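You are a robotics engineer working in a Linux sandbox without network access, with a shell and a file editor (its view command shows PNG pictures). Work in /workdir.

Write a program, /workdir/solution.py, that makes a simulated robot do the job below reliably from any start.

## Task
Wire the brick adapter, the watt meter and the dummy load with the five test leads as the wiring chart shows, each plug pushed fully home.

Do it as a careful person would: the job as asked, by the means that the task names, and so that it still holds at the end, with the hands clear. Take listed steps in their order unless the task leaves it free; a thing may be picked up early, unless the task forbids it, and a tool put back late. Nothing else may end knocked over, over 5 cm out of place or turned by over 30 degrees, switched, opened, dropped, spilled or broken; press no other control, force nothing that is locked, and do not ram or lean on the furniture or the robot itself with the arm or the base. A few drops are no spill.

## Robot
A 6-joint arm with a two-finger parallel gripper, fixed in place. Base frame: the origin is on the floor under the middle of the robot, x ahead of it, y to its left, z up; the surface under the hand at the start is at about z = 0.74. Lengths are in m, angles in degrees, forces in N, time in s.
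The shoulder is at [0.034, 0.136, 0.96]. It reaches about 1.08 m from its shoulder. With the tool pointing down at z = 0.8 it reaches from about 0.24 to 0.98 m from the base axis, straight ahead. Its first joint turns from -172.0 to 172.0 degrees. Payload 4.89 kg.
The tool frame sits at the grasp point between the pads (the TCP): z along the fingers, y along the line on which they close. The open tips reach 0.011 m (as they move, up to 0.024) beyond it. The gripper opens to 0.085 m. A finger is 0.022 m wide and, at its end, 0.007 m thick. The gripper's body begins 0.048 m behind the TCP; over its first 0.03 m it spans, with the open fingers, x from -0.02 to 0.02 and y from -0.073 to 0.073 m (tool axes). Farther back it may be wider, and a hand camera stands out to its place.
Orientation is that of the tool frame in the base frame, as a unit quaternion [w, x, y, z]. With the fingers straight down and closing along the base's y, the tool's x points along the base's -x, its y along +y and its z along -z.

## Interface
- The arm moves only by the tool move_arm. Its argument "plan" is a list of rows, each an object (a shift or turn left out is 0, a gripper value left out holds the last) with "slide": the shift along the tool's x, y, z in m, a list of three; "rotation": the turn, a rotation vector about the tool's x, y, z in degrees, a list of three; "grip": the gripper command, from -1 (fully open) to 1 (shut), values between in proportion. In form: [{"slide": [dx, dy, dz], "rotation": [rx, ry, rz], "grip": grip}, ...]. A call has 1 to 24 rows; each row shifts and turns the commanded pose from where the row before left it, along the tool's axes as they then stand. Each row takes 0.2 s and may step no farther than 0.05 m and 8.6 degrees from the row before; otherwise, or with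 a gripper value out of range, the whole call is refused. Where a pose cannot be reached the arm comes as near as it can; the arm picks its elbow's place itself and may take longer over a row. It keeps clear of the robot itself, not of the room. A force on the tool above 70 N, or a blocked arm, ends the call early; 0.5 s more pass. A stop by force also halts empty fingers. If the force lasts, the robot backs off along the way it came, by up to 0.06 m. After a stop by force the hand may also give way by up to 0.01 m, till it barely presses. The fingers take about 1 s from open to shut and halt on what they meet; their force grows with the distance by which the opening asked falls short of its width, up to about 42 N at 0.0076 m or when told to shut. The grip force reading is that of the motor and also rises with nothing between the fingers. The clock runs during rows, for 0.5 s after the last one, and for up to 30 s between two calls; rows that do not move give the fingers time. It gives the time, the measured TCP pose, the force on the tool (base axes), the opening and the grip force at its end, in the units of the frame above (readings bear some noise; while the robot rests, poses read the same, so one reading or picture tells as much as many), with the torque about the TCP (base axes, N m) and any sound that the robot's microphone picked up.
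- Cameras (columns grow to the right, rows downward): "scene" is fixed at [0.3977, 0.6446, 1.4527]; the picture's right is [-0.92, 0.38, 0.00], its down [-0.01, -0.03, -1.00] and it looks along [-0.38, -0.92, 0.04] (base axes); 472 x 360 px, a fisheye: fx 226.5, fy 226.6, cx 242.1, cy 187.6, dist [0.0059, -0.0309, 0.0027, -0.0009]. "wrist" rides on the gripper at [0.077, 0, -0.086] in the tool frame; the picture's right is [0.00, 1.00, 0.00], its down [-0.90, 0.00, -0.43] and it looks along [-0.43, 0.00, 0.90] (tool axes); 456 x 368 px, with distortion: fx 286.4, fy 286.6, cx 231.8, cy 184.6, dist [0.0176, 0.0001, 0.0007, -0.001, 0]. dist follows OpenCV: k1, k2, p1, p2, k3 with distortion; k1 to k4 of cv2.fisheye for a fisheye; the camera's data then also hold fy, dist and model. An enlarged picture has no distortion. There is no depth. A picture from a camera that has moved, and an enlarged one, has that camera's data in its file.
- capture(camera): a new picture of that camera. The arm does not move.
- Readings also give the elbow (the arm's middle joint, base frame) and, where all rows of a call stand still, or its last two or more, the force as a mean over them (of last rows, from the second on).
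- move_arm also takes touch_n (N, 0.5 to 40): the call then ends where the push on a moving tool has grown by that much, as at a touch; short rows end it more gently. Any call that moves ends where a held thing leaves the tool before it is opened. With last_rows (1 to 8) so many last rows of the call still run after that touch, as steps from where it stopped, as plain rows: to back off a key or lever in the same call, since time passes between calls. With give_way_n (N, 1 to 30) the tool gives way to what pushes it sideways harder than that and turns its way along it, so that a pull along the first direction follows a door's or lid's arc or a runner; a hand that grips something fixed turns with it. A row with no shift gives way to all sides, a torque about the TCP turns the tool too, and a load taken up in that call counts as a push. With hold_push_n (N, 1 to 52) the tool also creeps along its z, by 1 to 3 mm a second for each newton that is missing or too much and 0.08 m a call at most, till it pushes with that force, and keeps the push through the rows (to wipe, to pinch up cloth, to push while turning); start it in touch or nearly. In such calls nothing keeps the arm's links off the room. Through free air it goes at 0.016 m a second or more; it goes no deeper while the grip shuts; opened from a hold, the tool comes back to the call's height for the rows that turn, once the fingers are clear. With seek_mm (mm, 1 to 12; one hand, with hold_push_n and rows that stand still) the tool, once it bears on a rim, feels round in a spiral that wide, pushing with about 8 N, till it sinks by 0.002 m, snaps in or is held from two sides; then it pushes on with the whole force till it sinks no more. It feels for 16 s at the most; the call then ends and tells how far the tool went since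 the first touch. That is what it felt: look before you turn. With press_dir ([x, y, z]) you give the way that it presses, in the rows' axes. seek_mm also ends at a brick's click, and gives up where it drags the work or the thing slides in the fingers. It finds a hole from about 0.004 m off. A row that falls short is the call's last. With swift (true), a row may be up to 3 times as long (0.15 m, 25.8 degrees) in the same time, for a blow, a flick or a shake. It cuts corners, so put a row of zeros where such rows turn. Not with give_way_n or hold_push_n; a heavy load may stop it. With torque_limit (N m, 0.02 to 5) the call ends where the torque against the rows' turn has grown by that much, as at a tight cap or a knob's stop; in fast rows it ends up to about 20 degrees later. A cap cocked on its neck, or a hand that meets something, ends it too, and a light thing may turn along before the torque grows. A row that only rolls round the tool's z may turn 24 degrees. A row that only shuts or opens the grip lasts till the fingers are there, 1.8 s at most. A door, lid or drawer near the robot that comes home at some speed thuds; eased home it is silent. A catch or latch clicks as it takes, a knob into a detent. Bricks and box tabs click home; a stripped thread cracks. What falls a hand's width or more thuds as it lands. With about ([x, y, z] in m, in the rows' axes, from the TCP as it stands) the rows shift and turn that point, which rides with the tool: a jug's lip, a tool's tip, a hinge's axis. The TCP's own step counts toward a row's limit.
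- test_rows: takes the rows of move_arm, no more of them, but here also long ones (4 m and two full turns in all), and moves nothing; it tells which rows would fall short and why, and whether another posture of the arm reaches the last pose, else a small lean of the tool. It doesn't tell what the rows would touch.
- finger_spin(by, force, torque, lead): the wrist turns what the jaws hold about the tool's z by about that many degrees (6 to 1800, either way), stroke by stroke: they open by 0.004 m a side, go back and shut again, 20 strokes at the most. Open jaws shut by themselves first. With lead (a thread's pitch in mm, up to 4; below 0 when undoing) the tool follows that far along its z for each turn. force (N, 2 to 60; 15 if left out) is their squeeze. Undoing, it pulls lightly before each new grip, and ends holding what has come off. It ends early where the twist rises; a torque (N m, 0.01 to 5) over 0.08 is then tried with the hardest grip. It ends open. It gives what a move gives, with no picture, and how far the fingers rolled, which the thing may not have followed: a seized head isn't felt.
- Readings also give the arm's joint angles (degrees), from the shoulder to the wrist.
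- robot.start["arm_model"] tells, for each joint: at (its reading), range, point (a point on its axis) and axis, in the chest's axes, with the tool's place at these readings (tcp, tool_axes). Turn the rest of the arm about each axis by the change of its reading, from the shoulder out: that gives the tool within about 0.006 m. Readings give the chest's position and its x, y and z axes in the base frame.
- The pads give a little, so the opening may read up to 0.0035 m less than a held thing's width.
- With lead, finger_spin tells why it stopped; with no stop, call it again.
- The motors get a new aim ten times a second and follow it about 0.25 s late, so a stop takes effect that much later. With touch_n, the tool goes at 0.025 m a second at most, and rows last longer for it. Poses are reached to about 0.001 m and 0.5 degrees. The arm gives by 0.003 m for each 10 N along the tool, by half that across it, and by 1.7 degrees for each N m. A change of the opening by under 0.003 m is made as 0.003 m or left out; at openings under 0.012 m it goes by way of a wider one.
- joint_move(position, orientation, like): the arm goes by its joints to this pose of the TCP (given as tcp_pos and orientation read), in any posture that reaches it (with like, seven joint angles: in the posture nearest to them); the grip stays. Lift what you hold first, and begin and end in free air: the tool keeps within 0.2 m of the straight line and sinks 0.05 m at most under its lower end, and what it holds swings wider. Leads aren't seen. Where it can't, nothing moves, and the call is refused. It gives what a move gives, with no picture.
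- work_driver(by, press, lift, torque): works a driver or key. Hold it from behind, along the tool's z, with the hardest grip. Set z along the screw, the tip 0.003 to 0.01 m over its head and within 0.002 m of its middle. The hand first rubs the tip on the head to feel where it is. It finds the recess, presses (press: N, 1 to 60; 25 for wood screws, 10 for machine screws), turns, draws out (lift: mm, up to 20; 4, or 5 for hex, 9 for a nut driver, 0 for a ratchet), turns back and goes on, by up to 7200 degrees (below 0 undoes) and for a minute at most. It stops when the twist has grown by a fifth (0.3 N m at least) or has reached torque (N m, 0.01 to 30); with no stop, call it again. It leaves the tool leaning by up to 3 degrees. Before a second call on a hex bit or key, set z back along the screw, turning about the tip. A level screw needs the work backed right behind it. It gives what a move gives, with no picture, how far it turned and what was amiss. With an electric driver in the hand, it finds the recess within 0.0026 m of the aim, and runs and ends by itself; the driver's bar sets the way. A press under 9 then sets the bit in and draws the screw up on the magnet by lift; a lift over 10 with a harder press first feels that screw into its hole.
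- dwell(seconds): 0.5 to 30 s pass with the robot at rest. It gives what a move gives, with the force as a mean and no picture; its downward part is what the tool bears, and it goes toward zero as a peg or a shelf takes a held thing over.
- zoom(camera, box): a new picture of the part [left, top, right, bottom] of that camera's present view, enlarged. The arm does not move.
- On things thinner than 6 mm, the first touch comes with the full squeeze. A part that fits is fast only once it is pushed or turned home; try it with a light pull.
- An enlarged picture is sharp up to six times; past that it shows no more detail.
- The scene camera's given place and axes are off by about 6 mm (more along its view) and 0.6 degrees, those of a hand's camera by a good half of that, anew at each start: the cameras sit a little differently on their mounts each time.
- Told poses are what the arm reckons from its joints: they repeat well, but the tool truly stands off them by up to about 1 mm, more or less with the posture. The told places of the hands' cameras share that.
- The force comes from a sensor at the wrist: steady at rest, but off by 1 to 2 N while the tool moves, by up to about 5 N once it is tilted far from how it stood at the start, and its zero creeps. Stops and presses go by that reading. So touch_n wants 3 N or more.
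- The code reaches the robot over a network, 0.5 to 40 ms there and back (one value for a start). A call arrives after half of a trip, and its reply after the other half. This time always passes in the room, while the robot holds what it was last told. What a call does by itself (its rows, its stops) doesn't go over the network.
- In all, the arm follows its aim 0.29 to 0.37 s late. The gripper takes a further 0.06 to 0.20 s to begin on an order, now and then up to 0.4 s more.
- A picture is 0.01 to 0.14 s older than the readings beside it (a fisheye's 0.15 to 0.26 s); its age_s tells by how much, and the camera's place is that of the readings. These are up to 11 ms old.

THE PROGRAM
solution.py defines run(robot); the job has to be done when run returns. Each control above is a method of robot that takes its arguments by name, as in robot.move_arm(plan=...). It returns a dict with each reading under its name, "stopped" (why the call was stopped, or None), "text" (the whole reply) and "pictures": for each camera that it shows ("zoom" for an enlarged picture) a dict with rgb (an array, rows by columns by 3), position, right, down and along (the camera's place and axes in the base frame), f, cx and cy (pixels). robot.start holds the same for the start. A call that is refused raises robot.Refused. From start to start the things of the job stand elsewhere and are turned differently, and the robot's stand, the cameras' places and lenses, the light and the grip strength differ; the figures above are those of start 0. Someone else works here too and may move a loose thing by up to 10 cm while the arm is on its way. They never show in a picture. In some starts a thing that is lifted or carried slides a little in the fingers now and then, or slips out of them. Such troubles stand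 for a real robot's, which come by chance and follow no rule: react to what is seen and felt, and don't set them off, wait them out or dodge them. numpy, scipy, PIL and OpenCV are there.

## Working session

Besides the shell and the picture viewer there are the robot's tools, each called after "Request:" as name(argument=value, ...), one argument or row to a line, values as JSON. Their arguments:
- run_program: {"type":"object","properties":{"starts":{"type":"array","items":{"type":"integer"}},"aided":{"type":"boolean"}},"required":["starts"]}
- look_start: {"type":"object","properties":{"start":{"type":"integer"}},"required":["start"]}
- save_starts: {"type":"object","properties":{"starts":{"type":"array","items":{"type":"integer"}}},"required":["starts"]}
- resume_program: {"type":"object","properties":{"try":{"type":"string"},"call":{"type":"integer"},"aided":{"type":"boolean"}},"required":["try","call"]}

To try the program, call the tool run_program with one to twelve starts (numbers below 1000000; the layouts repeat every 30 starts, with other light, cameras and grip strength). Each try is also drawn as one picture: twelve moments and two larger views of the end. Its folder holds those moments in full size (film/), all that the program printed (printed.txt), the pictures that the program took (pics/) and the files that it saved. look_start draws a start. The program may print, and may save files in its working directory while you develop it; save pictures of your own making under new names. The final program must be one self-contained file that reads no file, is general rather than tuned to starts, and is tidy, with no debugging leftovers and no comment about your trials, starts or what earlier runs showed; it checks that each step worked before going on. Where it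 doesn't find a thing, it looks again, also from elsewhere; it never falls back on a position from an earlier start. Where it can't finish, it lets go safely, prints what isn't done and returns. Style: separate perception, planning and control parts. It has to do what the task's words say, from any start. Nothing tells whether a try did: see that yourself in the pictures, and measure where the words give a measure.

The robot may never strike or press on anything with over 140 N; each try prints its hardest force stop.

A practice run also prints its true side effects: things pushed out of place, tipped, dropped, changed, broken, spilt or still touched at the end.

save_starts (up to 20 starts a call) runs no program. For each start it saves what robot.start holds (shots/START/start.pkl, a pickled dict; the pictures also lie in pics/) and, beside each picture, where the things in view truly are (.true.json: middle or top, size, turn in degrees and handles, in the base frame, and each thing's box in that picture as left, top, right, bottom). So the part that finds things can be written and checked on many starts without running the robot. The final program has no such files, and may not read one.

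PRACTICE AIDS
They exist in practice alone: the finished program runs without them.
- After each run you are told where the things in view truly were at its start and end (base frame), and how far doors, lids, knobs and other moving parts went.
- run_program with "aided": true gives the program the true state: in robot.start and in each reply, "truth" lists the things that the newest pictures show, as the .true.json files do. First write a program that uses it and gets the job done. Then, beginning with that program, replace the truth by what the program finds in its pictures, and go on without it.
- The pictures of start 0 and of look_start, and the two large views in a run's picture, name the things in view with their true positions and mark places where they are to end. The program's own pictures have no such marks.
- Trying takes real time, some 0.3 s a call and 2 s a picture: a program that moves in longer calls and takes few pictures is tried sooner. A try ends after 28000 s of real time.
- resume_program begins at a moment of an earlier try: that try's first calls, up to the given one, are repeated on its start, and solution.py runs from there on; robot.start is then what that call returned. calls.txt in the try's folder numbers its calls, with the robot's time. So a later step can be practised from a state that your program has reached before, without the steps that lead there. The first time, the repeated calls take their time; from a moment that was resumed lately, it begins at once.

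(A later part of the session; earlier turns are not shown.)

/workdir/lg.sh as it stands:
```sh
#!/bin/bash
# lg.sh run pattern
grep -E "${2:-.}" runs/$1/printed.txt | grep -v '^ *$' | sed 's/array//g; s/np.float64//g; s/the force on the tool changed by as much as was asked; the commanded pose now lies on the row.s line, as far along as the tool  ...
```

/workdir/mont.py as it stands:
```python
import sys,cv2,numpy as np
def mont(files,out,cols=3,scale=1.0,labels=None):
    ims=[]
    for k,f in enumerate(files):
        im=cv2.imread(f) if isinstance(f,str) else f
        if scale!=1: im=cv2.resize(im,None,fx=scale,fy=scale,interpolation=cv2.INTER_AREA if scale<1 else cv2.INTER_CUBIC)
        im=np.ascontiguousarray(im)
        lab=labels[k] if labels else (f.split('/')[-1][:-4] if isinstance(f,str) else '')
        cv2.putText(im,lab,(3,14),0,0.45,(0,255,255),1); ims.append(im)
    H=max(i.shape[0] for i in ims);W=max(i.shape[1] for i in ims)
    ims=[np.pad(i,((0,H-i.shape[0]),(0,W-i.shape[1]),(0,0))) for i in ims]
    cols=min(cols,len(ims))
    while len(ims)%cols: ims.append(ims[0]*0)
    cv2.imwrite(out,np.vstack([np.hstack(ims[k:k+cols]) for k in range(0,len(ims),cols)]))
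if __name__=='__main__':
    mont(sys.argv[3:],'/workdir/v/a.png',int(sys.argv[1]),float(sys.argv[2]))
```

Request:
run_program(
  starts=[0,11,21,2,13,15],
  aided=true,
)

```text
start 0: the program ran to its end; ended at 364 s after 345 calls; force stops 0; side effects: none; picture: runs/012_start0/film.png
truly, at the start (base frame, m): red test lead middle [0.65, 0.158, 0.743]; red banana plug middle [0.837, 0.169, 0.746], turned 93.0 degrees; red banana plug middle [0.463, 0.147, 0.746], turned 93.0 degrees; black test lead middle [0.697, 0.074, 0.743]; black banana plug middle [0.884, 0.069, 0.746], turned 88.0 degrees; black banana plug middle [0.51, 0.079, 0.746], turned 88.0 degrees; orange test lead middle [0.659, 0.234, 0.743]; orange banana plug middle [0.846, 0.243, 0.746], turned 93.0 degrees; orange banana plug middle [0.473, 0.226, 0.746], turned 93.0 degrees; blue test lead middle [0.77, 0.131, 0.743]; blue banana plug middle [0.957, 0.124, 0.746], turned 88.0 degrees; blue banana plug middle [0.583, 0.138, 0.746], turned 88.0 degrees; green test lead middle [0.82, 0.206, 0.743]; green banana plug middle [1.006, 0.219, 0.746], turned 94.0 degrees; green banana plug middle [0.633, 0.192, 0.746], turned 94.0 degrees; dummy load middle [0.535, -0.031, 0.765], turned 179.0 degrees
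truly, at the end (base frame, m): red test lead middle [0.897, 0.004, 0.825]; red banana plug middle [0.8, 0.001, 0.801], turned 65.0 degrees; red banana plug middle [0.923, 0.007, 0.803], turned 101.0 degrees; black test lead middle [0.697, 0.074, 0.743]; black banana plug middle [0.884, 0.069, 0.746], turned 88.0 degrees; black banana plug middle [0.51, 0.079, 0.746], turned 88.0 degrees; orange banana plug middle [0.472, 0.226, 0.746], turned 93.0 degrees; blue test lead middle [0.564, 0.083, 0.781]; blue banana plug middle [0.5, 0.231, 0.754], turned 12.0 degrees; blue banana plug middle [0.536, 0.002, 0.803], turned 81.0 degrees; green test lead middle [0.635, -0.037, 0.855]; green banana plug middle [0.571, 0.001, 0.803], turned -70.0 degrees; green banana plug middle [0.664, 0.034, 0.801], turned 10.0 degrees; dummy load middle [0.535, -0.031, 0.765], turned 179.0 degrees; watt meter middle [0.727, -0.004, 0.764], turned 167.0 degrees; wiring chart middle [0.711, -0.233, 0.873], turned 179.0 degrees
64s]    stop: ASTRAY t: 364.1|tcp_pos: [0.437, 0.0216, 0.8535]|orientation: [0.33, 0.252, 0.905, -0.093]|force: [1.4, 3.2, 4.1]|ft_torque: [-0.11, 0.46, -0.31]|opening: 0.02|finger_force: 0.0|joint angles: [-7.7, 16.1, 0. [0.437, 0.0216, 0.8535] [1.4, 3.2, 4.1]
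                                                                                                                                                                                                                                                                                                                                                                                                                                                                                                                                                                                                                                                                                                                                                                                                                                                                                                                                                                                                                                                                                                                                                                                                                                                                                                                                                                                                                                                                                                                                                                                                                                                                                                                                                                                                                                                                                                                                                                                                                                                                                                                                                                                                                                                                                        
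[345 364s] real 384.2743 cpu 31.4626

start 11: the program ran to its end; ended at 765 s after 694 calls; force stops 0; side effects: none; picture: runs/012_start11/film.png
truly, at the start (base frame, m): red test lead middle [0.718, 0.26, 0.743]; red banana plug middle [0.905, 0.26, 0.746], turned 90.0 degrees; black test lead middle [0.746, 0.177, 0.743]; orange test lead middle [0.829, 0.323, 0.743]; blue test lead middle [0.789, 0.245, 0.743]; green test lead middle [0.853, 0.195, 0.743]; green banana plug middle [0.667, 0.173, 0.746], turned 99.0 degrees; wiring chart middle [0.635, -0.12, 0.873], turned -176.0 degrees; dummy load middle [0.549, 0.098, 0.765], turned 180.0 degrees; watt meter middle [0.744, 0.072, 0.764], turned 174.0 degrees
truly, at the end (base frame, m): red test lead middle [0.893, 0.036, 0.832]; red banana plug middle [0.958, 0.088, 0.803], turned 78.0 degrees; red banana plug middle [0.816, 0.086, 0.801], turned 90.0 degrees; black test lead middle [0.821, 0.084, 0.825]; black banana plug middle [0.923, 0.088, 0.803], turned -56.0 degrees; black banana plug middle [0.781, 0.09, 0.801], turned 6.0 degrees; orange test lead middle [0.634, 0.086, 0.87]; orange banana plug middle [0.746, 0.094, 0.801], turned 106.0 degrees; blue test lead middle [0.655, 0.117, 0.821]; blue banana plug middle [0.711, 0.097, 0.801], turned 97.0 degrees; green test lead middle [0.676, 0.117, 0.831]; green banana plug middle [0.677, 0.101, 0.801], turned -157.0 degrees; brick adapter middle [0.94, 0.066, 0.765], turned 180.0 degrees; watt meter middle [0.744, 0.072, 0.764], turned 174.0 degrees; dummy load middle [0.549, 0.098, 0.765], turned 180.0 degrees; wiring chart middle [0.635, -0.12, 0.873], turned -176.0 degrees
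)
[692 764s] GAP red ('brick adapter', 1) 0.0001 True ('err', array([0.0031, 0.0001, 0.0007]), 78.0, 0)
[693 764s] GAP black ('brick adapter', 0) 0.0003 True ('err', array([ 0.0031, -0.0001,  0.0007]), -56.0, 1)
All five leads are plugged in as the chart shows.
                                                                                                                                                                                                                                                                                                                                                                                                                                                                                                                                                                                                                                                                                                                                                                                                                                                                                                                                                                                                                                                                                                                                                                                                                                                                                                                                                                                                                                                                                                                                                                                                                                                                                                                                                                                                                                                                                                                                                                                                                                                                                                                                                                                                                          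                                                              
[694 765s] real 901.6684 cpu 69.4054

start 21: the program ran to its end; ended at 747 s after 729 calls; force stops 0; side effects: none; picture: runs/012_start21/film.png
truly, at the start (base frame, m): red test lead middle [0.711, 0.203, 0.743]; red banana plug middle [0.898, 0.2, 0.746], turned 89.0 degrees; red banana plug middle [0.524, 0.206, 0.746], turned 89.0 degrees; black test lead middle [0.785, 0.138, 0.743]; black banana plug middle [0.972, 0.126, 0.746], turned 82.0 degrees; black banana plug middle [0.598, 0.14, 0.746], turned 89.0 degrees; orange test lead middle [0.725, 0.282, 0.743]; orange banana plug middle [0.912, 0.281, 0.746], turned 90.0 degrees; orange banana plug middle [0.538, 0.282, 0.746], turned 90.0 degrees; blue test lead middle [0.877, 0.16, 0.743]; blue banana plug middle [1.061, 0.128, 0.746], turned 79.0 degrees; blue banana plug middle [0.692, 0.192, 0.746], turned 80.0 degrees; green test lead middle [0.713, 0.239, 0.743]; green banana plug middle [0.9, 0.235, 0.746], turned 89.0 degrees; green banana plug middle [0.526, 0.243, 0.746], turned 89.0 degrees; dummy load middle [0.581, 0.041, 0.765], turned 175.0 degrees
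truly, at the end (base frame, m): red test lead middle [0.923, 0.039, 0.883]; red banana plug middle [0.971, 0.074, 0.803], turned 86.0 degrees; red banana plug middle [0.843, 0.078, 0.801], turned 107.0 degrees; black test lead middle [0.887, 0.033, 0.88]; black banana plug middle [0.936, 0.075, 0.803], turned 118.0 degrees; black banana plug middle [0.808, 0.073, 0.801], turned 71.0 degrees; orange test lead middle [0.669, 0.048, 0.874]; orange banana plug middle [0.773, 0.068, 0.801], turned 78.0 degrees; orange banana plug middle [0.549, 0.077, 0.803], turned 88.0 degrees; blue test lead middle [0.666, 0.022, 0.87]; blue banana plug middle [0.739, 0.062, 0.801], turned 113.0 degrees; blue banana plug middle [0.584, 0.074, 0.803], turned 47.0 degrees; green test lead middle [0.703, 0.062, 0.824]; green banana plug middle [0.619, 0.071, 0.803], turned 64.0 degrees; green banana plug middle [0.704, 0.056, 0.801], turned 111.0 degrees; brick adapter middle [0.952, 0.053, 0.765], turned 177.0 degrees
27 745s] GAP red ('brick adapter', 1) -0.0008 True ('err', array([ 0.0022,  0.0011, -0.0001]), 86.0, 0)
[728 745s] GAP black ('brick adapter', 0) 0.0005 True ('err', array([ 0.0021,  0.0003, -0.0001]), 118.0, 1)
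All five leads are plugged in as the chart shows.
                                                                                                                                                                                                                                                                                                                                                                                                                                                                                                                                                                                                                                                                                                                                                                                                                                                                                                                                                                                                                                                                                                                                                                                                                                                                                                                                                                                                                                                                                                                                                                                                                                                                                                                                                                                                                                                                                                                                                                                                                                                                                                                                                                                                                                                                                        
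[729 747s] real 840.0952 cpu 65.7827

start 2: the program ran to its end; ended at 759 s after 717 calls; force stops 0; side effects: none; picture: runs/012_start2/film.png
truly, at the start (base frame, m): red test lead middle [0.869, 0.254, 0.744]; red banana plug middle [1.056, 0.245, 0.746], turned 88.0 degrees; red banana plug middle [0.683, 0.264, 0.746], turned 89.0 degrees; black test lead middle [0.803, 0.186, 0.743]; black banana plug middle [0.99, 0.19, 0.746], turned 91.0 degrees; black banana plug middle [0.616, 0.182, 0.746], turned 91.0 degrees; orange test lead middle [0.819, 0.351, 0.743]; orange banana plug middle [1.006, 0.349, 0.746], turned 90.0 degrees; blue test lead middle [0.777, 0.236, 0.744]; blue banana plug middle [0.964, 0.239, 0.746], turned 93.0 degrees; blue banana plug middle [0.591, 0.254, 0.746], turned 80.0 degrees; green test lead middle [0.681, 0.241, 0.743]; green banana plug middle [0.86, 0.295, 0.746], turned 104.0 degrees; green banana plug middle [0.502, 0.189, 0.746], turned 104.0 degrees; wiring chart middle [0.722, -0.14, 0.873], turned 180.0 degrees; dummy load middle [0.597, 0.087, 0.765], turned 180.0 degrees
truly, at the end (base frame, m): red test lead middle [0.94, 0.069, 0.88]; red banana plug middle [0.993, 0.108, 0.803], turned 109.0 degrees; red banana plug middle [0.858, 0.11, 0.801], turned 80.0 degrees; black test lead middle [0.86, 0.099, 0.83]; black banana plug middle [0.824, 0.109, 0.801], turned 158.0 degrees; black banana plug middle [0.959, 0.102, 0.803], turned 175.0 degrees; orange test lead middle [0.681, 0.084, 0.82]; orange banana plug middle [0.789, 0.109, 0.801], turned 112.0 degrees; orange banana plug middle [0.562, 0.12, 0.803], turned 73.0 degrees; blue test lead middle [0.709, 0.112,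 0.824]; blue banana plug middle [0.754, 0.109, 0.801], turned 68.0 degrees; blue banana plug middle [0.597, 0.12, 0.803], turned 103.0 degrees; green test lead middle [0.718, 0.109, 0.823]; green banana plug middle [0.632, 0.12, 0.803], turned 69.0 degrees; green banana plug middle [0.719, 0.108, 0.801], turned 104.0 degrees; watt meter middle [0.789, 0.087, 0.764], turned -179.0 degrees
5 757s] GAP red ('brick adapter', 1) -0.0008 True ('err', array([-0.0017, -0.    ,  0.0006]), 109.0, 0)
[716 757s] GAP black ('brick adapter', 0) 0.0003 True ('err', array([-0.0011, -0.0008,  0.0006]), 175.0, 1)
All five leads are plugged in as the chart shows.
                                                                                                                                                                                                                                                                                                                                                                                                                                                                                                                                                                                                                                                                                                                                                                                                                                                                                                                                                                                                                                                                                                                                                                                                                                                                                                                                                                                                                                                                                                                                                                                                                                                                                                                                                                                                                  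                                                                                                                                                                                                                                                                                                                                                                                                                                                                      
[717 759s] real 867.1584 cpu 70.9967

start 13: the program ran to its end; ended at 687 s after 679 calls; force stops 0; side effects: none; picture: runs/012_start13/film.png
truly, at the start (base frame, m): red test lead middle [0.768, 0.26, 0.743]; red banana plug middle [0.955, 0.26, 0.746], turned 90.0 degrees; red banana plug middle [0.581, 0.26, 0.746], turned 90.0 degrees; black test lead middle [0.812, 0.183, 0.743]; black banana plug middle [0.999, 0.188, 0.746], turned 91.0 degrees; black banana plug middle [0.625, 0.178, 0.746], turned 91.0 degrees; orange test lead middle [0.698, 0.317, 0.743]; orange banana plug middle [0.885, 0.33, 0.746], turned 94.0 degrees; orange banana plug middle [0.512, 0.304, 0.746], turned 94.0 degrees; blue test lead middle [0.874, 0.231, 0.743]; blue banana plug middle [1.061, 0.23, 0.746], turned 90.0 degrees; blue banana plug middle [0.687, 0.232, 0.746], turned 90.0 degrees; green test lead middle [0.833, 0.295, 0.743]; green banana plug middle [0.646, 0.298, 0.746], turned 89.0 degrees; wiring chart middle [0.869, -0.118, 0.873], turned 180.0 degrees; dummy load middle [0.573, 0.076, 0.765], turned 170.0 degrees
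truly, at the end (base frame, m): red test lead middle [0.913, 0.061, 0.883]; red banana plug middle [0.974, 0.082, 0.803], turned 87.0 degrees; red banana plug middle [0.842, 0.12, 0.801], turned 74.0 degrees; black test lead middle [0.883, 0.072, 0.823]; black banana plug middle [0.939, 0.083, 0.803], turned 72.0 degrees; black banana plug middle [0.808, 0.118, 0.801], turned 110.0 degrees; orange test lead middle [0.665, 0.09, 0.871]; orange banana plug middle [0.773, 0.114, 0.801], turned 118.0 degrees; orange banana plug middle [0.539, 0.114, 0.803], turned 86.0 degrees; blue test lead middle [0.679, 0.108, 0.823]; blue banana plug middle [0.574, 0.11, 0.803], turned 61.0 degrees; blue banana plug middle [0.738, 0.111, 0.801], turned 108.0 degrees; green test lead middle [0.696, 0.108, 0.823]; green banana plug middle [0.609, 0.105, 0.803], turned 61.0 degrees; green banana plug middle [0.703, 0.108, 0.801], turned 77.0 degrees; watt meter middle [0.775, 0.092, 0.764], turned -175.0 degrees
[677 685s] GAP red ('brick adapter', 1) 0.0002 True ('err', array([ 0.0007, -0.0015, -0.    ]), 87.0, 0)
[678 685s] GAP black ('brick adapter', 0) 0.0003 True ('err', array([ 0.0007, -0.0015, -0.    ]), 72.0, 1)
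All five leads are plugged in as the chart shows.
                                                                                                                                                                                                                                                                                                                                                                                                                                                                                                                                                                                                                                                                                                                                                                                                                                                                                                                                                                                                                                                                                                                                                                                                                                                                                                                                                                                                                                                                                                                                                                                                                                                                                                                                                                                                                                                                                                                                                                                                                                                                                                                                                                                                                                                                                        
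[679 687s] real 811.6126 cpu 63.6525

start 15: the program ran to its end; ended at 700 s after 661 calls; force stops 0; side effects: none; picture: runs/012_start15/film.png
truly, at the start (base frame, m): red test lead middle [0.762, 0.125, 0.743]; red banana plug middle [0.941, 0.075, 0.746], turned 78.0 degrees; red banana plug middle [0.58, 0.166, 0.746], turned 81.0 degrees; black test lead middle [0.631, 0.077, 0.743]; black banana plug middle [0.817, 0.083, 0.746], turned 100.0 degrees; black banana plug middle [0.444, 0.077, 0.746], turned 92.0 degrees; orange test lead middle [0.805, 0.238, 0.743]; orange banana plug middle [0.992, 0.242, 0.746], turned 91.0 degrees; orange banana plug middle [0.62, 0.218, 0.746], turned 102.0 degrees; blue test lead middle [0.82, 0.082, 0.744]; blue banana plug middle [0.992, 0.155, 0.746], turned 114.0 degrees; blue banana plug middle [0.64, 0.037, 0.746], turned 96.0 degrees; green test lead middle [0.663, 0.243, 0.743]; green banana plug middle [0.848, 0.267, 0.746], turned 98.0 degrees; green banana plug middle [0.478, 0.218, 0.746], turned 98.0 degrees; dummy load middle [0.504, -0.022, 0.765], turned -177.0 degrees
truly, at the end (base frame, m): red test lead middle [0.835, -0.049, 0.874]; red banana plug middle [0.893, -0.008, 0.803], turned 107.0 degrees; red banana plug middle [0.75, -0.005, 0.801], turned 79.0 degrees; black test lead middle [0.812, -0.014, 0.831]; black banana plug middle [0.857, -0.01, 0.803], turned -168.0 degrees; black banana plug middle [0.715, -0.004, 0.801], turned -67.0 degrees; orange test lead middle [0.551, 0.01, 0.815]; orange banana plug middle [0.68, -0.004, 0.801], turned -70.0 degrees; orange banana plug middle [0.468, 0.009, 0.803], turned -10.0 degrees; blue test lead middle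 [0.603, -0.013, 0.851]; blue banana plug middle [0.502, 0.011, 0.803], turned -178.0 degrees; blue banana plug middle [0.645, -0.003, 0.801], turned -22.0 degrees; green test lead middle [0.524, -0.009, 0.841]; green banana plug middle [0.61, -0.003, 0.801], turned -117.0 degrees; green banana plug middle [0.537, 0.013, 0.803], turned -35.0 degrees; brick adapter middle [0.876, -0.031, 0.765], turned -176.0 degrees
 698s] GAP red ('brick adapter', 1) 0.0002 True ('err', array([ 0.0027, -0.0007,  0.0008]), 107.0, 1)
[660 698s] GAP black ('brick adapter', 0) 0.0002 False ('err', array([ 0.0016, -0.0003,  0.0008]), -168.0, 0)
All five leads are plugged in as the chart shows.
                                                                                                                                                                                                                                                                                                                                                                                                                                                                                                                                                                                                                                                                                                                                                                                                                                                                                                                                                                                                                                                                                                                                                                                                                                                                                                                                                                                                                                                                                                                                                                                                                                                                                                                                                                                      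                                                                                                                                                                                                                                                                                                                                                                                                                                                                                                  
[661 700s] real 921.7244 cpu 65.9381
```

```bash
cd /workdir && cat > sm.sh <<'E'
#!/bin/bash
for d in runs/$1_start*; do r=$(basename $d); echo "== $r $(grep -c 'GAP' $d/printed.txt) $(grep -o 'real [0-9]*' $d/printed.txt)"; ./lg.sh $r 'SETBACK|SHIFT|SHOUL|missed|MOVED|blocked|limit|left|ASTRAY|thud|Stopped|Error|Trace' ${2:-140} | head -${3:-12}; done
E
chmod +x sm.sh; ./sm.sh 012; ./lg.sh 012_start0 | tail -42 | head -22; python3 mont.py 3 1 $(ls runs/012_start0/o*.jpg | tail -1) $(ls runs/012_start0/pics/*zoom.png | sort -t/ -k4 -n | tail -2)
```

```text
== 012_start0 5 real 384
[337 356s] stop: ASTRAY t: 356.4|tcp_pos: [0.4369, 0.0215, 0.8535]|orientation: [0.33, 0.252, 0.905, -0.093]|force: [1.6, 3.3, 3.9]|ft_torqu
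[338 357s] stop: ASTRAY t: 357.4|tcp_pos: [0.437, 0.0216, 0.8535]|orientation: [0.33, 0.252, 0.905, -0.093]|force: [1.5, 3.6, 4.1]|ft_torque
[338 357s] SETBACK the arm did not get there: it fell short
[339 358s] stop: ASTRAY t: 358.3|tcp_pos: [0.437, 0.0216, 0.8535]|orientation: [0.33, 0.252, 0.905, -0.093]|force: [1.7, 3.2, 4.3]|ft_torque
[339 358s] SETBACK the arm did not get there: it fell short
[340 359s] stop: ASTRAY t: 359.3|tcp_pos: [0.437, 0.0216, 0.8535]|orientation: [0.33, 0.252, 0.905, -0.093]|force: [1.6, 3.3, 3.7]|ft_torque
[340 359s] SETBACK the arm did not get there: it fell short
[341 360s] stop: ASTRAY t: 360.2|tcp_pos: [0.437, 0.0216, 0.8535]|orientation: [0.33, 0.252, 0.905, -0.093]|force: [1.5, 3.4, 4.1]|ft_torque
[341 360s] SETBACK the arm did not get there: it fell short
[342 361s] stop: ASTRAY t: 361.2|tcp_pos: [0.437, 0.0216, 0.8535]|orientation: [0.33, 0.252, 0.905, -0.093]|force: [1.4, 3.1, 4.1]|ft_torque
[342 361s] SETBACK the arm did not get there: it fell short
[343 362s] stop: ASTRAY t: 362.1|tcp_pos: [0.437, 0.0216, 0.8535]|orientation: [0.33, 0.252, 0.905, -0.093]|force: [1.3, 3.3, 3.9]|ft_torque
== 012_start11 20 real 901
[533 582s] SHIFT [0.5596 0.1987 0.7676] [175. -1. 18.] [0.5647 0.2921 0.7674] [156. 0. 18.]
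== 012_start13 20 real 811
[206 205s] missed (-0.4, 0) [-0.4 -0.2 -1. ]
[239 232s] box MOVED dummy load 0.9733 [-0.0049 0.0016 0. ] 3.0
== 012_start15 20 real 921
== 012_start2 20 real 867
[529 550s] SHIFT [0.6189 0.1892 0.7677] [181. -1. 18.] [0.6362 0.2649 0.7675] [163. 0. 18.]
[539 563s] stop: row 3: the held thing left the tool [0.6194, 0.1897, 0.7937] [0.0, -0.5, -1.0]
[539 563s] SETBACK the arm did not get there: row 3: the held thing left the tool
[556 580s] SHIFT [0.6192 0.1883 0.7677] [182. -1. 18.] [0.6362 0.2649 0.7675] [164. 0. 18.]
[568 595s] stop: row 3: the held thing left the tool [0.6195, 0.1887, 0.7932] [0.0, -0.6, -0.8]
[568 595s] SETBACK the arm did not get there: row 3: the held thing left the tool
== 012_start21 20 real 840
[240 246s] stop: row 5: the held thing left the tool [0.6054, 0.2097, 0.8297] [1.9, 0.8, 0.6]
[240 246s] SETBACK the arm did not get there: row 5: the held thing left the tool
[443 458s] stop: row 5: the held thing left the tool [0.5708, 0.279, 0.8642] [1.9, 0.6, 0.3]
[443 458s] SETBACK the arm did not get there: row 5: the held thing left the tool
[460 473s] SETBACK the orange plug is not where it was seen
[289 298s] first end ('dummy load', 1) 149 [0.5017 0.214 ] 99 120 62
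[298 312s] stop: row 4: [0.6027, 0.1371, 0.7634] [0.5, -1.0, -2.5]
[299 312s] down [178. 50. 0.] [0.1 0.4 1.1]
[300 314s] gripped 0.0112 41.9
[310 330s] held [15.37 -0.61 49.06] [38.6 0.2] 0.82 ('err', ([ 0. , -0. , 0.0011]), 81.0, 1)
[311 330s] socket [ 1.01 -0.22 0. ]
[317 334s] held [15.56 -0.51 49.29] [38.5 0.2] 0.81 ('err', ([ 0.0003, -0.0004, 0.0016]), 81.0, 1)
[318 334s] socket [ 0.77 -0.25 0. ]
[321 339s] feel [0.3 0.2 2.2] [ 0.7 -0.9 -0.1]
[322 340s] feel [ 0.3 0.1 -0.1] [ 0.5 0.7 -0.3]
[323 341s] feel [ 0.1 0.1 -1.8] [-0.8 -0.5 0.9]
[324 342s] feel [-0.3 0.1 -2.7] [ 1.5 -1.3 2.9]
[325 343s] feel [-0.1 0. -4.1] [-0.2 -0.6 6. ]
[326 344s] feel [-0.3 0.2 -7.1] [-0.3 0.5 5.1]
[326 344s] entered (-0.4, 0)
[326 344s] push 8.4 [-0.3 0.5 5.1]
[327 345s] push 7.3 [-1.2 0.4 9.9]
[328 346s] push 6.2 [-0.5 0.3 15.7]
[329 347s] push 5.3 [-2.1 0.6 19.8]
[330 348s] heard snap
[330 348s] push 1.3 [-1.3 0.9 18.2]
[331 350s] push 1.1 [-1.7 1.4 22.6]
```

View /workdir/v/a.png

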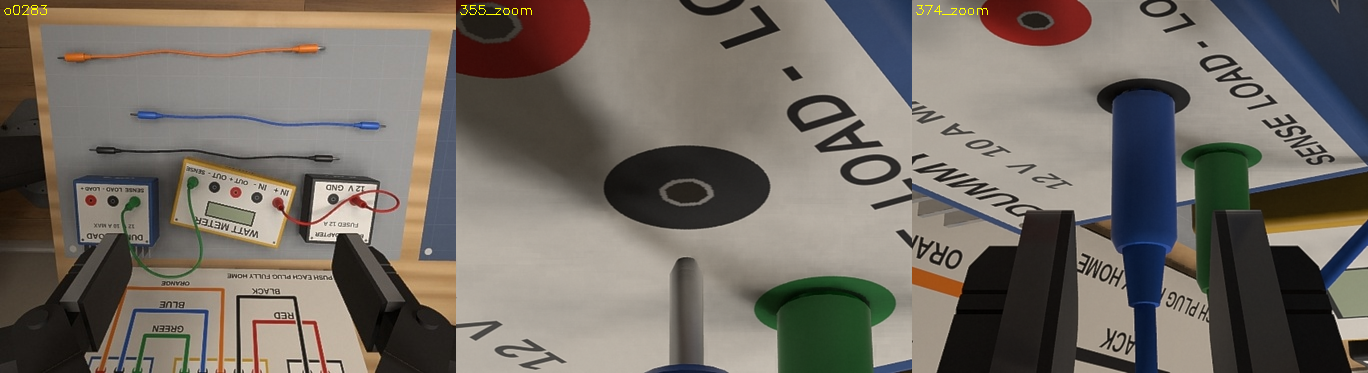

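```bash
cd /workdir && ls && wc -l src/* && cat src/00_head.py src/20_kin.py src/30_arm.py
```

```text
build.py
dev.py
e1.py
e2.py
e3.py
ed.py
lg.sh
lib0.py
mont.py
pics
runs
shots
sm.sh
solution.py
src
start0
t1.py
t2.py
t3.py
t4.py
t5.py
t6.py
v
   79 src/00_head.py
   80 src/10_view.py
  176 src/11_boxes.py
  135 src/12_leads.py
  163 src/13_plugfit.py
   62 src/14_chart.py
  143 src/20_kin.py
  316 src/21_plan.py
  110 src/30_arm.py
  405 src/40_job.py
   42 src/90_debug.py
 1711 total
"""Wire the brick adapter, the watt meter and the dummy load as the wiring chart shows."""
import collections
import contextlib
import copy
import functools
import itertools
from dataclasses import dataclass, field

import cv2
import numpy as np
from scipy import ndimage, optimize, sparse
from scipy.sparse import csgraph
from scipy.spatial import cKDTree
from scipy.spatial.transform import Rotation

# ======================================================================================
# What is known of the things and of the hand (metres, degrees, newtons)
# ======================================================================================

UP = np.array([0.0, 0.0, 1.0])
NOMINAL_TABLE_Z = 0.74
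COLOURS = ("red", "black", "orange", "blue", "green")

# A plug, along its axis from the front face of its body towards the tip of its pin.
PIN_LENGTH, BODY_LENGTH, TAIL_LENGTH, BODY_RADIUS = 0.014, 0.030, 0.040, 0.006
PLUG_PROFILE = 0.001 * np.array([(14, 0), (14, 1.0), (12, 1.85), (0, 1.85), (0, 5), (-1, 6), (-28, 6),
                                 (-30, 4.8), (-30, 4), (-40, 2.8), (-40, 0)])
CABLE_LENGTH = 0.32

CAMERA_IN_TOOL = np.array([0.077, 0.0, -0.086])
CAMERA_PITCH = 25.5
FULL_OPENING = 0.085


@dataclass(frozen=True)
class BoxModel:
    """An instrument. Its frame lies mid-row on the panel: x along the sockets, y to the front."""
    name: str
    case: str
    discs: tuple
    labels: tuple
    half_length: float
    back: float
    height: float
    front: float = 0.032
    pitch: float = 0.035


# The case is named by the lead colour that it could be taken for.
BOX_MODELS = (
    BoxModel("watt meter", "orange", ("green", "black", "red", "black", "red"),
             ("SENSE", "OUT -", "OUT +", "IN -", "IN +"), 0.0925, 0.078, 0.048),
    BoxModel("dummy load", "blue", ("red", "black", "green"), ("LOAD +", "LOAD -", "SENSE"), 0.0625, 0.100, 0.050),
    BoxModel("brick adapter", "black", ("black", "red"), ("GND", "12 V"), 0.055, 0.078, 0.050),
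)
DISC_RADIUS = 0.009
CHART_BEHIND, CHART_HEIGHT, CHART_LEAN = 0.125, 0.27, 27.0


def unit(v):
    return np.asarray(v, float) / max(np.linalg.norm(v), 1e-12)


def heading(azimuth):
    return np.array([np.cos(np.radians(azimuth)), np.sin(np.radians(azimuth)), 0.0])


def azimuth_of(v):
    return float(np.degrees(np.arctan2(v[1], v[0])))


def wrap(angle):
    return (angle + 180.0) % 360.0 - 180.0


def turn(axis, angle):
    return Rotation.from_rotvec(np.radians(angle) * np.asarray(axis, float)).as_matrix()


# ======================================================================================
# Planning
# ======================================================================================

@dataclass
class Pose:
    """A pose of the tool. Its camera side faces the azimuth; the fingers swing from straight
    down towards that side by the tilt, and the whole hand rolls about that heading by the lean."""
    position: np.ndarray
    azimuth: float
    tilt: float
    lean: float = 0.0

    @property
    def axes(self):
        return (turn(UP, self.azimuth) @ turn([1, 0, 0], self.lean) @ turn([0, 1, 0], -self.tilt)
                @ np.diag([1.0, -1.0, -1.0]))

    @property
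    def angles(self):
        return np.array([self.azimuth, self.tilt, self.lean])

    def to_room(self, local):
        return self.position + np.asarray(local) @ self.axes.T

    def to_tool(self, points):
        return (np.asarray(points) - self.position) @ self.axes

    def shifted(self, by):
        return Pose(self.position + by, *self.angles)

    def at_height(self, z):
        return self.shifted((z - self.position[2]) * UP)

    def turn_to(self, other):
        """The rotation vector, in this pose's axes and in degrees, that leads to another."""
        return Rotation.from_matrix(self.axes.T @ other.axes).as_rotvec(degrees=True)

    def towards(self, other, share):
        return Pose(self.position + share * (other.position - self.position),
                    *(self.angles + share * (other.angles - self.angles)))


def angles_of(axes):
    """The azimuth, tilt and lean of a tool frame."""
    azimuth, lean, tilt = Rotation.from_matrix(axes @ np.diag([1, -1, -1])).as_euler("ZXY", degrees=True)
    return azimuth, -tilt, lean


def pose_placing(local, place, azimuth, tilt, lean=0.0):
    """The pose that puts a point of the tool at a place."""
    pose = Pose(np.zeros(3), azimuth, tilt, lean)
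    return pose.shifted(place - pose.to_room(local))


def pose_looking(target, distance, azimuth, tilt):
    """The pose that has a target straight ahead of the camera."""
    sight = Pose(np.zeros(3), azimuth, tilt - CAMERA_PITCH).axes[:, 2]
    return pose_placing(CAMERA_IN_TOOL, target - distance * sight, azimuth, tilt)


class Kinematics:
    """Tells which poses the arm reaches in its elbow-up working posture."""

    def __init__(self, start):
        model = start["arm_model"]
        self.rest = np.array(model["at"], float)
        self.limits = np.array(model["range"], float)
        self.points, self.axes = np.array(model["point"], float), np.array(model["axis"], float)
        self.moving = np.linalg.norm(self.axes, axis=1) > 0.5
        self.tcp = np.array(model["tcp"], float)
        self.chest, self.chest_axes = np.array(start["chest position"]), np.array(start["chest axes"])
        self.tool = self.chest_axes @ Rotation.from_quat(start["orientation"], scalar_first=True).as_matrix()

    def _forward(self, joints):
        rotation, shift, lines = np.eye(3), np.zeros(3), []
        steps = Rotation.from_rotvec(np.radians(joints - self.rest)[:, None] * self.axes).as_matrix()
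        for point, axis, step in zip(self.points, self.axes, steps):
            lines.append((rotation @ point + shift, rotation @ axis))
            shift = shift + rotation @ (point - step @ point)
            rotation = rotation @ step
        tcp = rotation @ self.tcp + shift
        points, axes = np.moveaxis(np.array(lines), 1, 0)
        return tcp, rotation @ self.tool, points, axes

    def joints_for(self, pose):
        """The joint angles for a pose; None if it is out of reach or too near a joint's limit."""
        position, axes = self.chest_axes @ (pose.position - self.chest), self.chest_axes @ pose.axes
        swing, spare = azimuth_of(position) - 10, np.array([3, 3, 0, 14, 3, 3, 2.5])
        joints = np.array([swing, 35, 0, 80, 115, 90, 180 + swing - pose.azimuth], float)
        for _ in range(20):
            tcp, tool, points, lines = self._forward(joints)
            error = np.r_[position - tcp, 0.3 * Rotation.from_matrix(axes @ tool.T).as_rotvec()]
            if np.linalg.norm(error) < 5e-4:
                within = (joints >= self.limits[:, 0] + spare) & (joints <= self.limits[:, 1] - spare)
                return joints if within[self.moving].all() else None
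            jacobian = np.hstack([np.cross(lines, tcp - points), 0.3 * lines]).T
            step = np.degrees(jacobian.T @ np.linalg.solve(jacobian @ jacobian.T + 1e-5 * np.eye(6), error))
            joints += step * min(1.0, 25 / np.abs(step).max())
        return None

    def reaches(self, *poses):
        return all(self.joints_for(pose) is not None for pose in poses)

    def links(self, joints):
        """The middles and the radii of balls that fill the forearm and the wrist."""
        _, _, points, axes = self._forward(joints)
        elbow, first, second, flange = points[3:]
        third = second + axes[5] * ((flange - second) @ axes[5])
        forearm = np.linspace(elbow, first, 25)
        wrist = [np.linspace(a - 0.02 * unit(b - a), b, 10) for a, b in itertools.pairwise((first, second, third, flange))]
        return self.chest + np.vstack([forearm] + wrist) @ self.chest_axes, np.repeat([0.062, 0.048], [25, 30])

    def drawn_in(self, pose):
        """The pose, brought towards the robot as far as it takes to reach it."""
        for _ in range(25):
            if self.reaches(pose):
                break
            pose = pose.shifted(-0.02 * unit(pose.position * [1, 1, 0]))
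        return pose


def tip_depth(opening):
    """How far the finger tips reach beyond the TCP."""
    return np.sqrt(0.0575 ** 2 - (opening / 2 - 0.0057) ** 2) - 0.0335


@functools.cache
def hand_points(opening):
    """Points on the outside of the fingers, the gripper's body and the camera, in the tool frame."""
    w, tip = opening / 2, tip_depth(opening)
    profile = np.array([(0.011, w, tip), (0.011, w + 0.007, tip), (0.011, w + 0.012, tip - 0.012),
                        (0.011, w + 0.016, tip - 0.036), (0.014, w + 0.031, tip - 0.048),
                        (0.014, 0.067, -0.066), (0.02, 0.067, -0.078), (0.02, 0.035, -0.095)])
    edge = np.vstack([np.linspace(a, b, 7) for a, b in itertools.pairwise(profile)])
    fingers = [edge * [sx, sy, 1] for sx in (-1, 0, 1) for sy in (-1, 1)]
    pads = list(itertools.product((-0.011, 0.011), (-w, w), tip - np.linspace(0, 0.05, 9)))
    palm = list(itertools.product((-0.02, 0.02), np.linspace(-0.05, 0.05, 11), np.linspace(-0.048, -0.078, 4)))
    body = [0.039 * heading(a) + z * UP for a in range(0, 360, 15) for z in np.linspace(-0.088, -0.14, 7)]
    camera = CAMERA_IN_TOOL + list(itertools.product((-0.02, 0.0, 0.028), (-0.02, 0.0, 0.02), (-0.035, -0.01, 0.01)))
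    return np.vstack(fingers + [pads, palm, body, camera])


# ======================================================================================
# Control
# ======================================================================================

class Setback(Exception):
    """A step did not work; the job looks again and tries anew."""


class Arm:
    """Straight moves, the gripper and the hand camera."""

    def __init__(self, robot):
        self.robot = robot
        self.reading = robot.start
        self.aim = self.pose
        self.lens = robot.capture(camera="wrist")["pictures"]["wrist"]
        self.mount = np.zeros(7)

    @property
    def pose(self):
        azimuth, tilt, lean = angles_of(Rotation.from_quat(self.reading["orientation"], scalar_first=True).as_matrix())
        joints = self.reading["joint angles"]
        wound = 180 + joints[0] - joints[6]
        return Pose(np.array(self.reading["tcp_pos"]), wound + wrap(azimuth - wound), tilt, lean)

    @property
    def opening(self):
        return self.reading["opening"]

    @property
    def force(self):
        return np.array(self.reading["force"])

    @property
    def holding(self):
        return 0.002 < self.opening < 0.016 and self.reading["finger_force"] > 8

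    def call(self, control, **arguments):
        try:
            return getattr(self.robot, control)(**arguments)
        except self.robot.Refused as refusal:
            raise Setback(f"{control} was refused: {refusal}") from refusal

    def move(self, *goals, step=0.04, opening=None, **options):
        """Goes through poses in straight lines; True if it was neither stopped nor fell short."""
        poses = [self.aim]
        for start, goal in itertools.pairwise((self.aim, *goals)):
            count = int(np.ceil(max(np.linalg.norm(goal.position - start.position) / step,
                                    np.linalg.norm(goal.angles - start.angles) / 7.0, 1)))
            poses += [start.towards(goal, k / count) for k in range(1, count + 1)]
        rows = [{"slide": last.to_tool(pose.position).tolist(), "rotation": last.turn_to(pose).tolist()}
                for last, pose in itertools.pairwise(poses)]
        if opening is not None:
            rows[0]["grip"] = 1 - 2 * opening / FULL_OPENING
        for part in np.array_split(np.arange(len(rows)), (len(rows) + 23) // 24):
            self.reading = self.call("move_arm", plan=[rows[k] for k in part], **options)
            self.aim, pose = poses[part[-1] + 1], self.pose
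            if "heard" in self.reading: log("   heard", self.reading["heard"])  # DEBUG
            slack = 1 + np.linalg.norm(self.force) / 6
            astray = (np.linalg.norm(pose.position - self.aim.position) > 0.006 * slack
                      or np.linalg.norm(pose.turn_to(self.aim)) > 2 * slack)
            if self.reading["stopped"] or astray:
                log("   stop:", self.reading["stopped"] or "ASTRAY " + self.reading["text"][:200].replace("\n", "|"), self.reading["tcp_pos"], self.reading["force"])  # DEBUG
                self.aim = pose
                return False
        return True

    def travel(self, *goals, **options):
        if not self.move(*goals, **options):
            raise Setback(f"the arm did not get there: {self.reading['stopped'] or 'it fell short'}")

    def settle(self, seconds=0.5):
        """Rests in free air and takes the measured pose as the commanded one."""
        self.reading = self.call("dwell", seconds=seconds)
        self.aim = self.pose

    def nudge(self, goal):
        """Goes to a pose close by, and makes up for what the arm falls short of it."""
        self.travel(goal, step=0.01)
        for _ in range(2):
            self.aim = self.pose
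            if np.linalg.norm(goal.position - self.aim.position) < 0.0004:
                break
            self.travel(goal, goal)

    def grip(self, opening):
        self.reading = self.call("move_arm", plan=[{"grip": 1 - 2 * opening / FULL_OPENING}])

    def zoom(self, middle=None, times=1.0):
        """A view of the part of the picture around a pixel."""
        size = np.array(self.lens["rgb"].shape[1::-1], float)
        half = size / (2 * times)
        middle = size / 2 if middle is None else np.clip(middle, half, size - half)
        box = [int(round(edge)) for edge in (*(middle - half), *(middle + half))]
        return View(self.call("zoom", camera="wrist", box=box)["pictures"]["zoom"], self.mount)

    def look_at(self, point, width):
        """A view centred on a point, about so wide there."""
        x, y, z = (self.pose.to_tool(point) - CAMERA_IN_TOOL) @ turn([0, 1, 0], -CAMERA_PITCH)
        local = (np.array([y, -x, z]) - self.mount[:3]) @ Rotation.from_rotvec(self.mount[3:6]).as_matrix()
        scale = self.lens["f"] / max(local[2], 0.01)
        times = np.clip(self.lens["rgb"].shape[1] / (scale * width), 1, 6)
        return self.zoom([self.lens["cx"], self.lens["cy"]] + scale * local[:2], times)

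    def tiles(self):
        """Enlarged views that together cover the picture ahead of the fingers."""
        height, width = self.lens["rgb"].shape[:2]
        return [self.zoom((u * width, v * height), 2.5) for v in (0.2, 0.5) for u in (0.5, 0.2, 0.8)]
```

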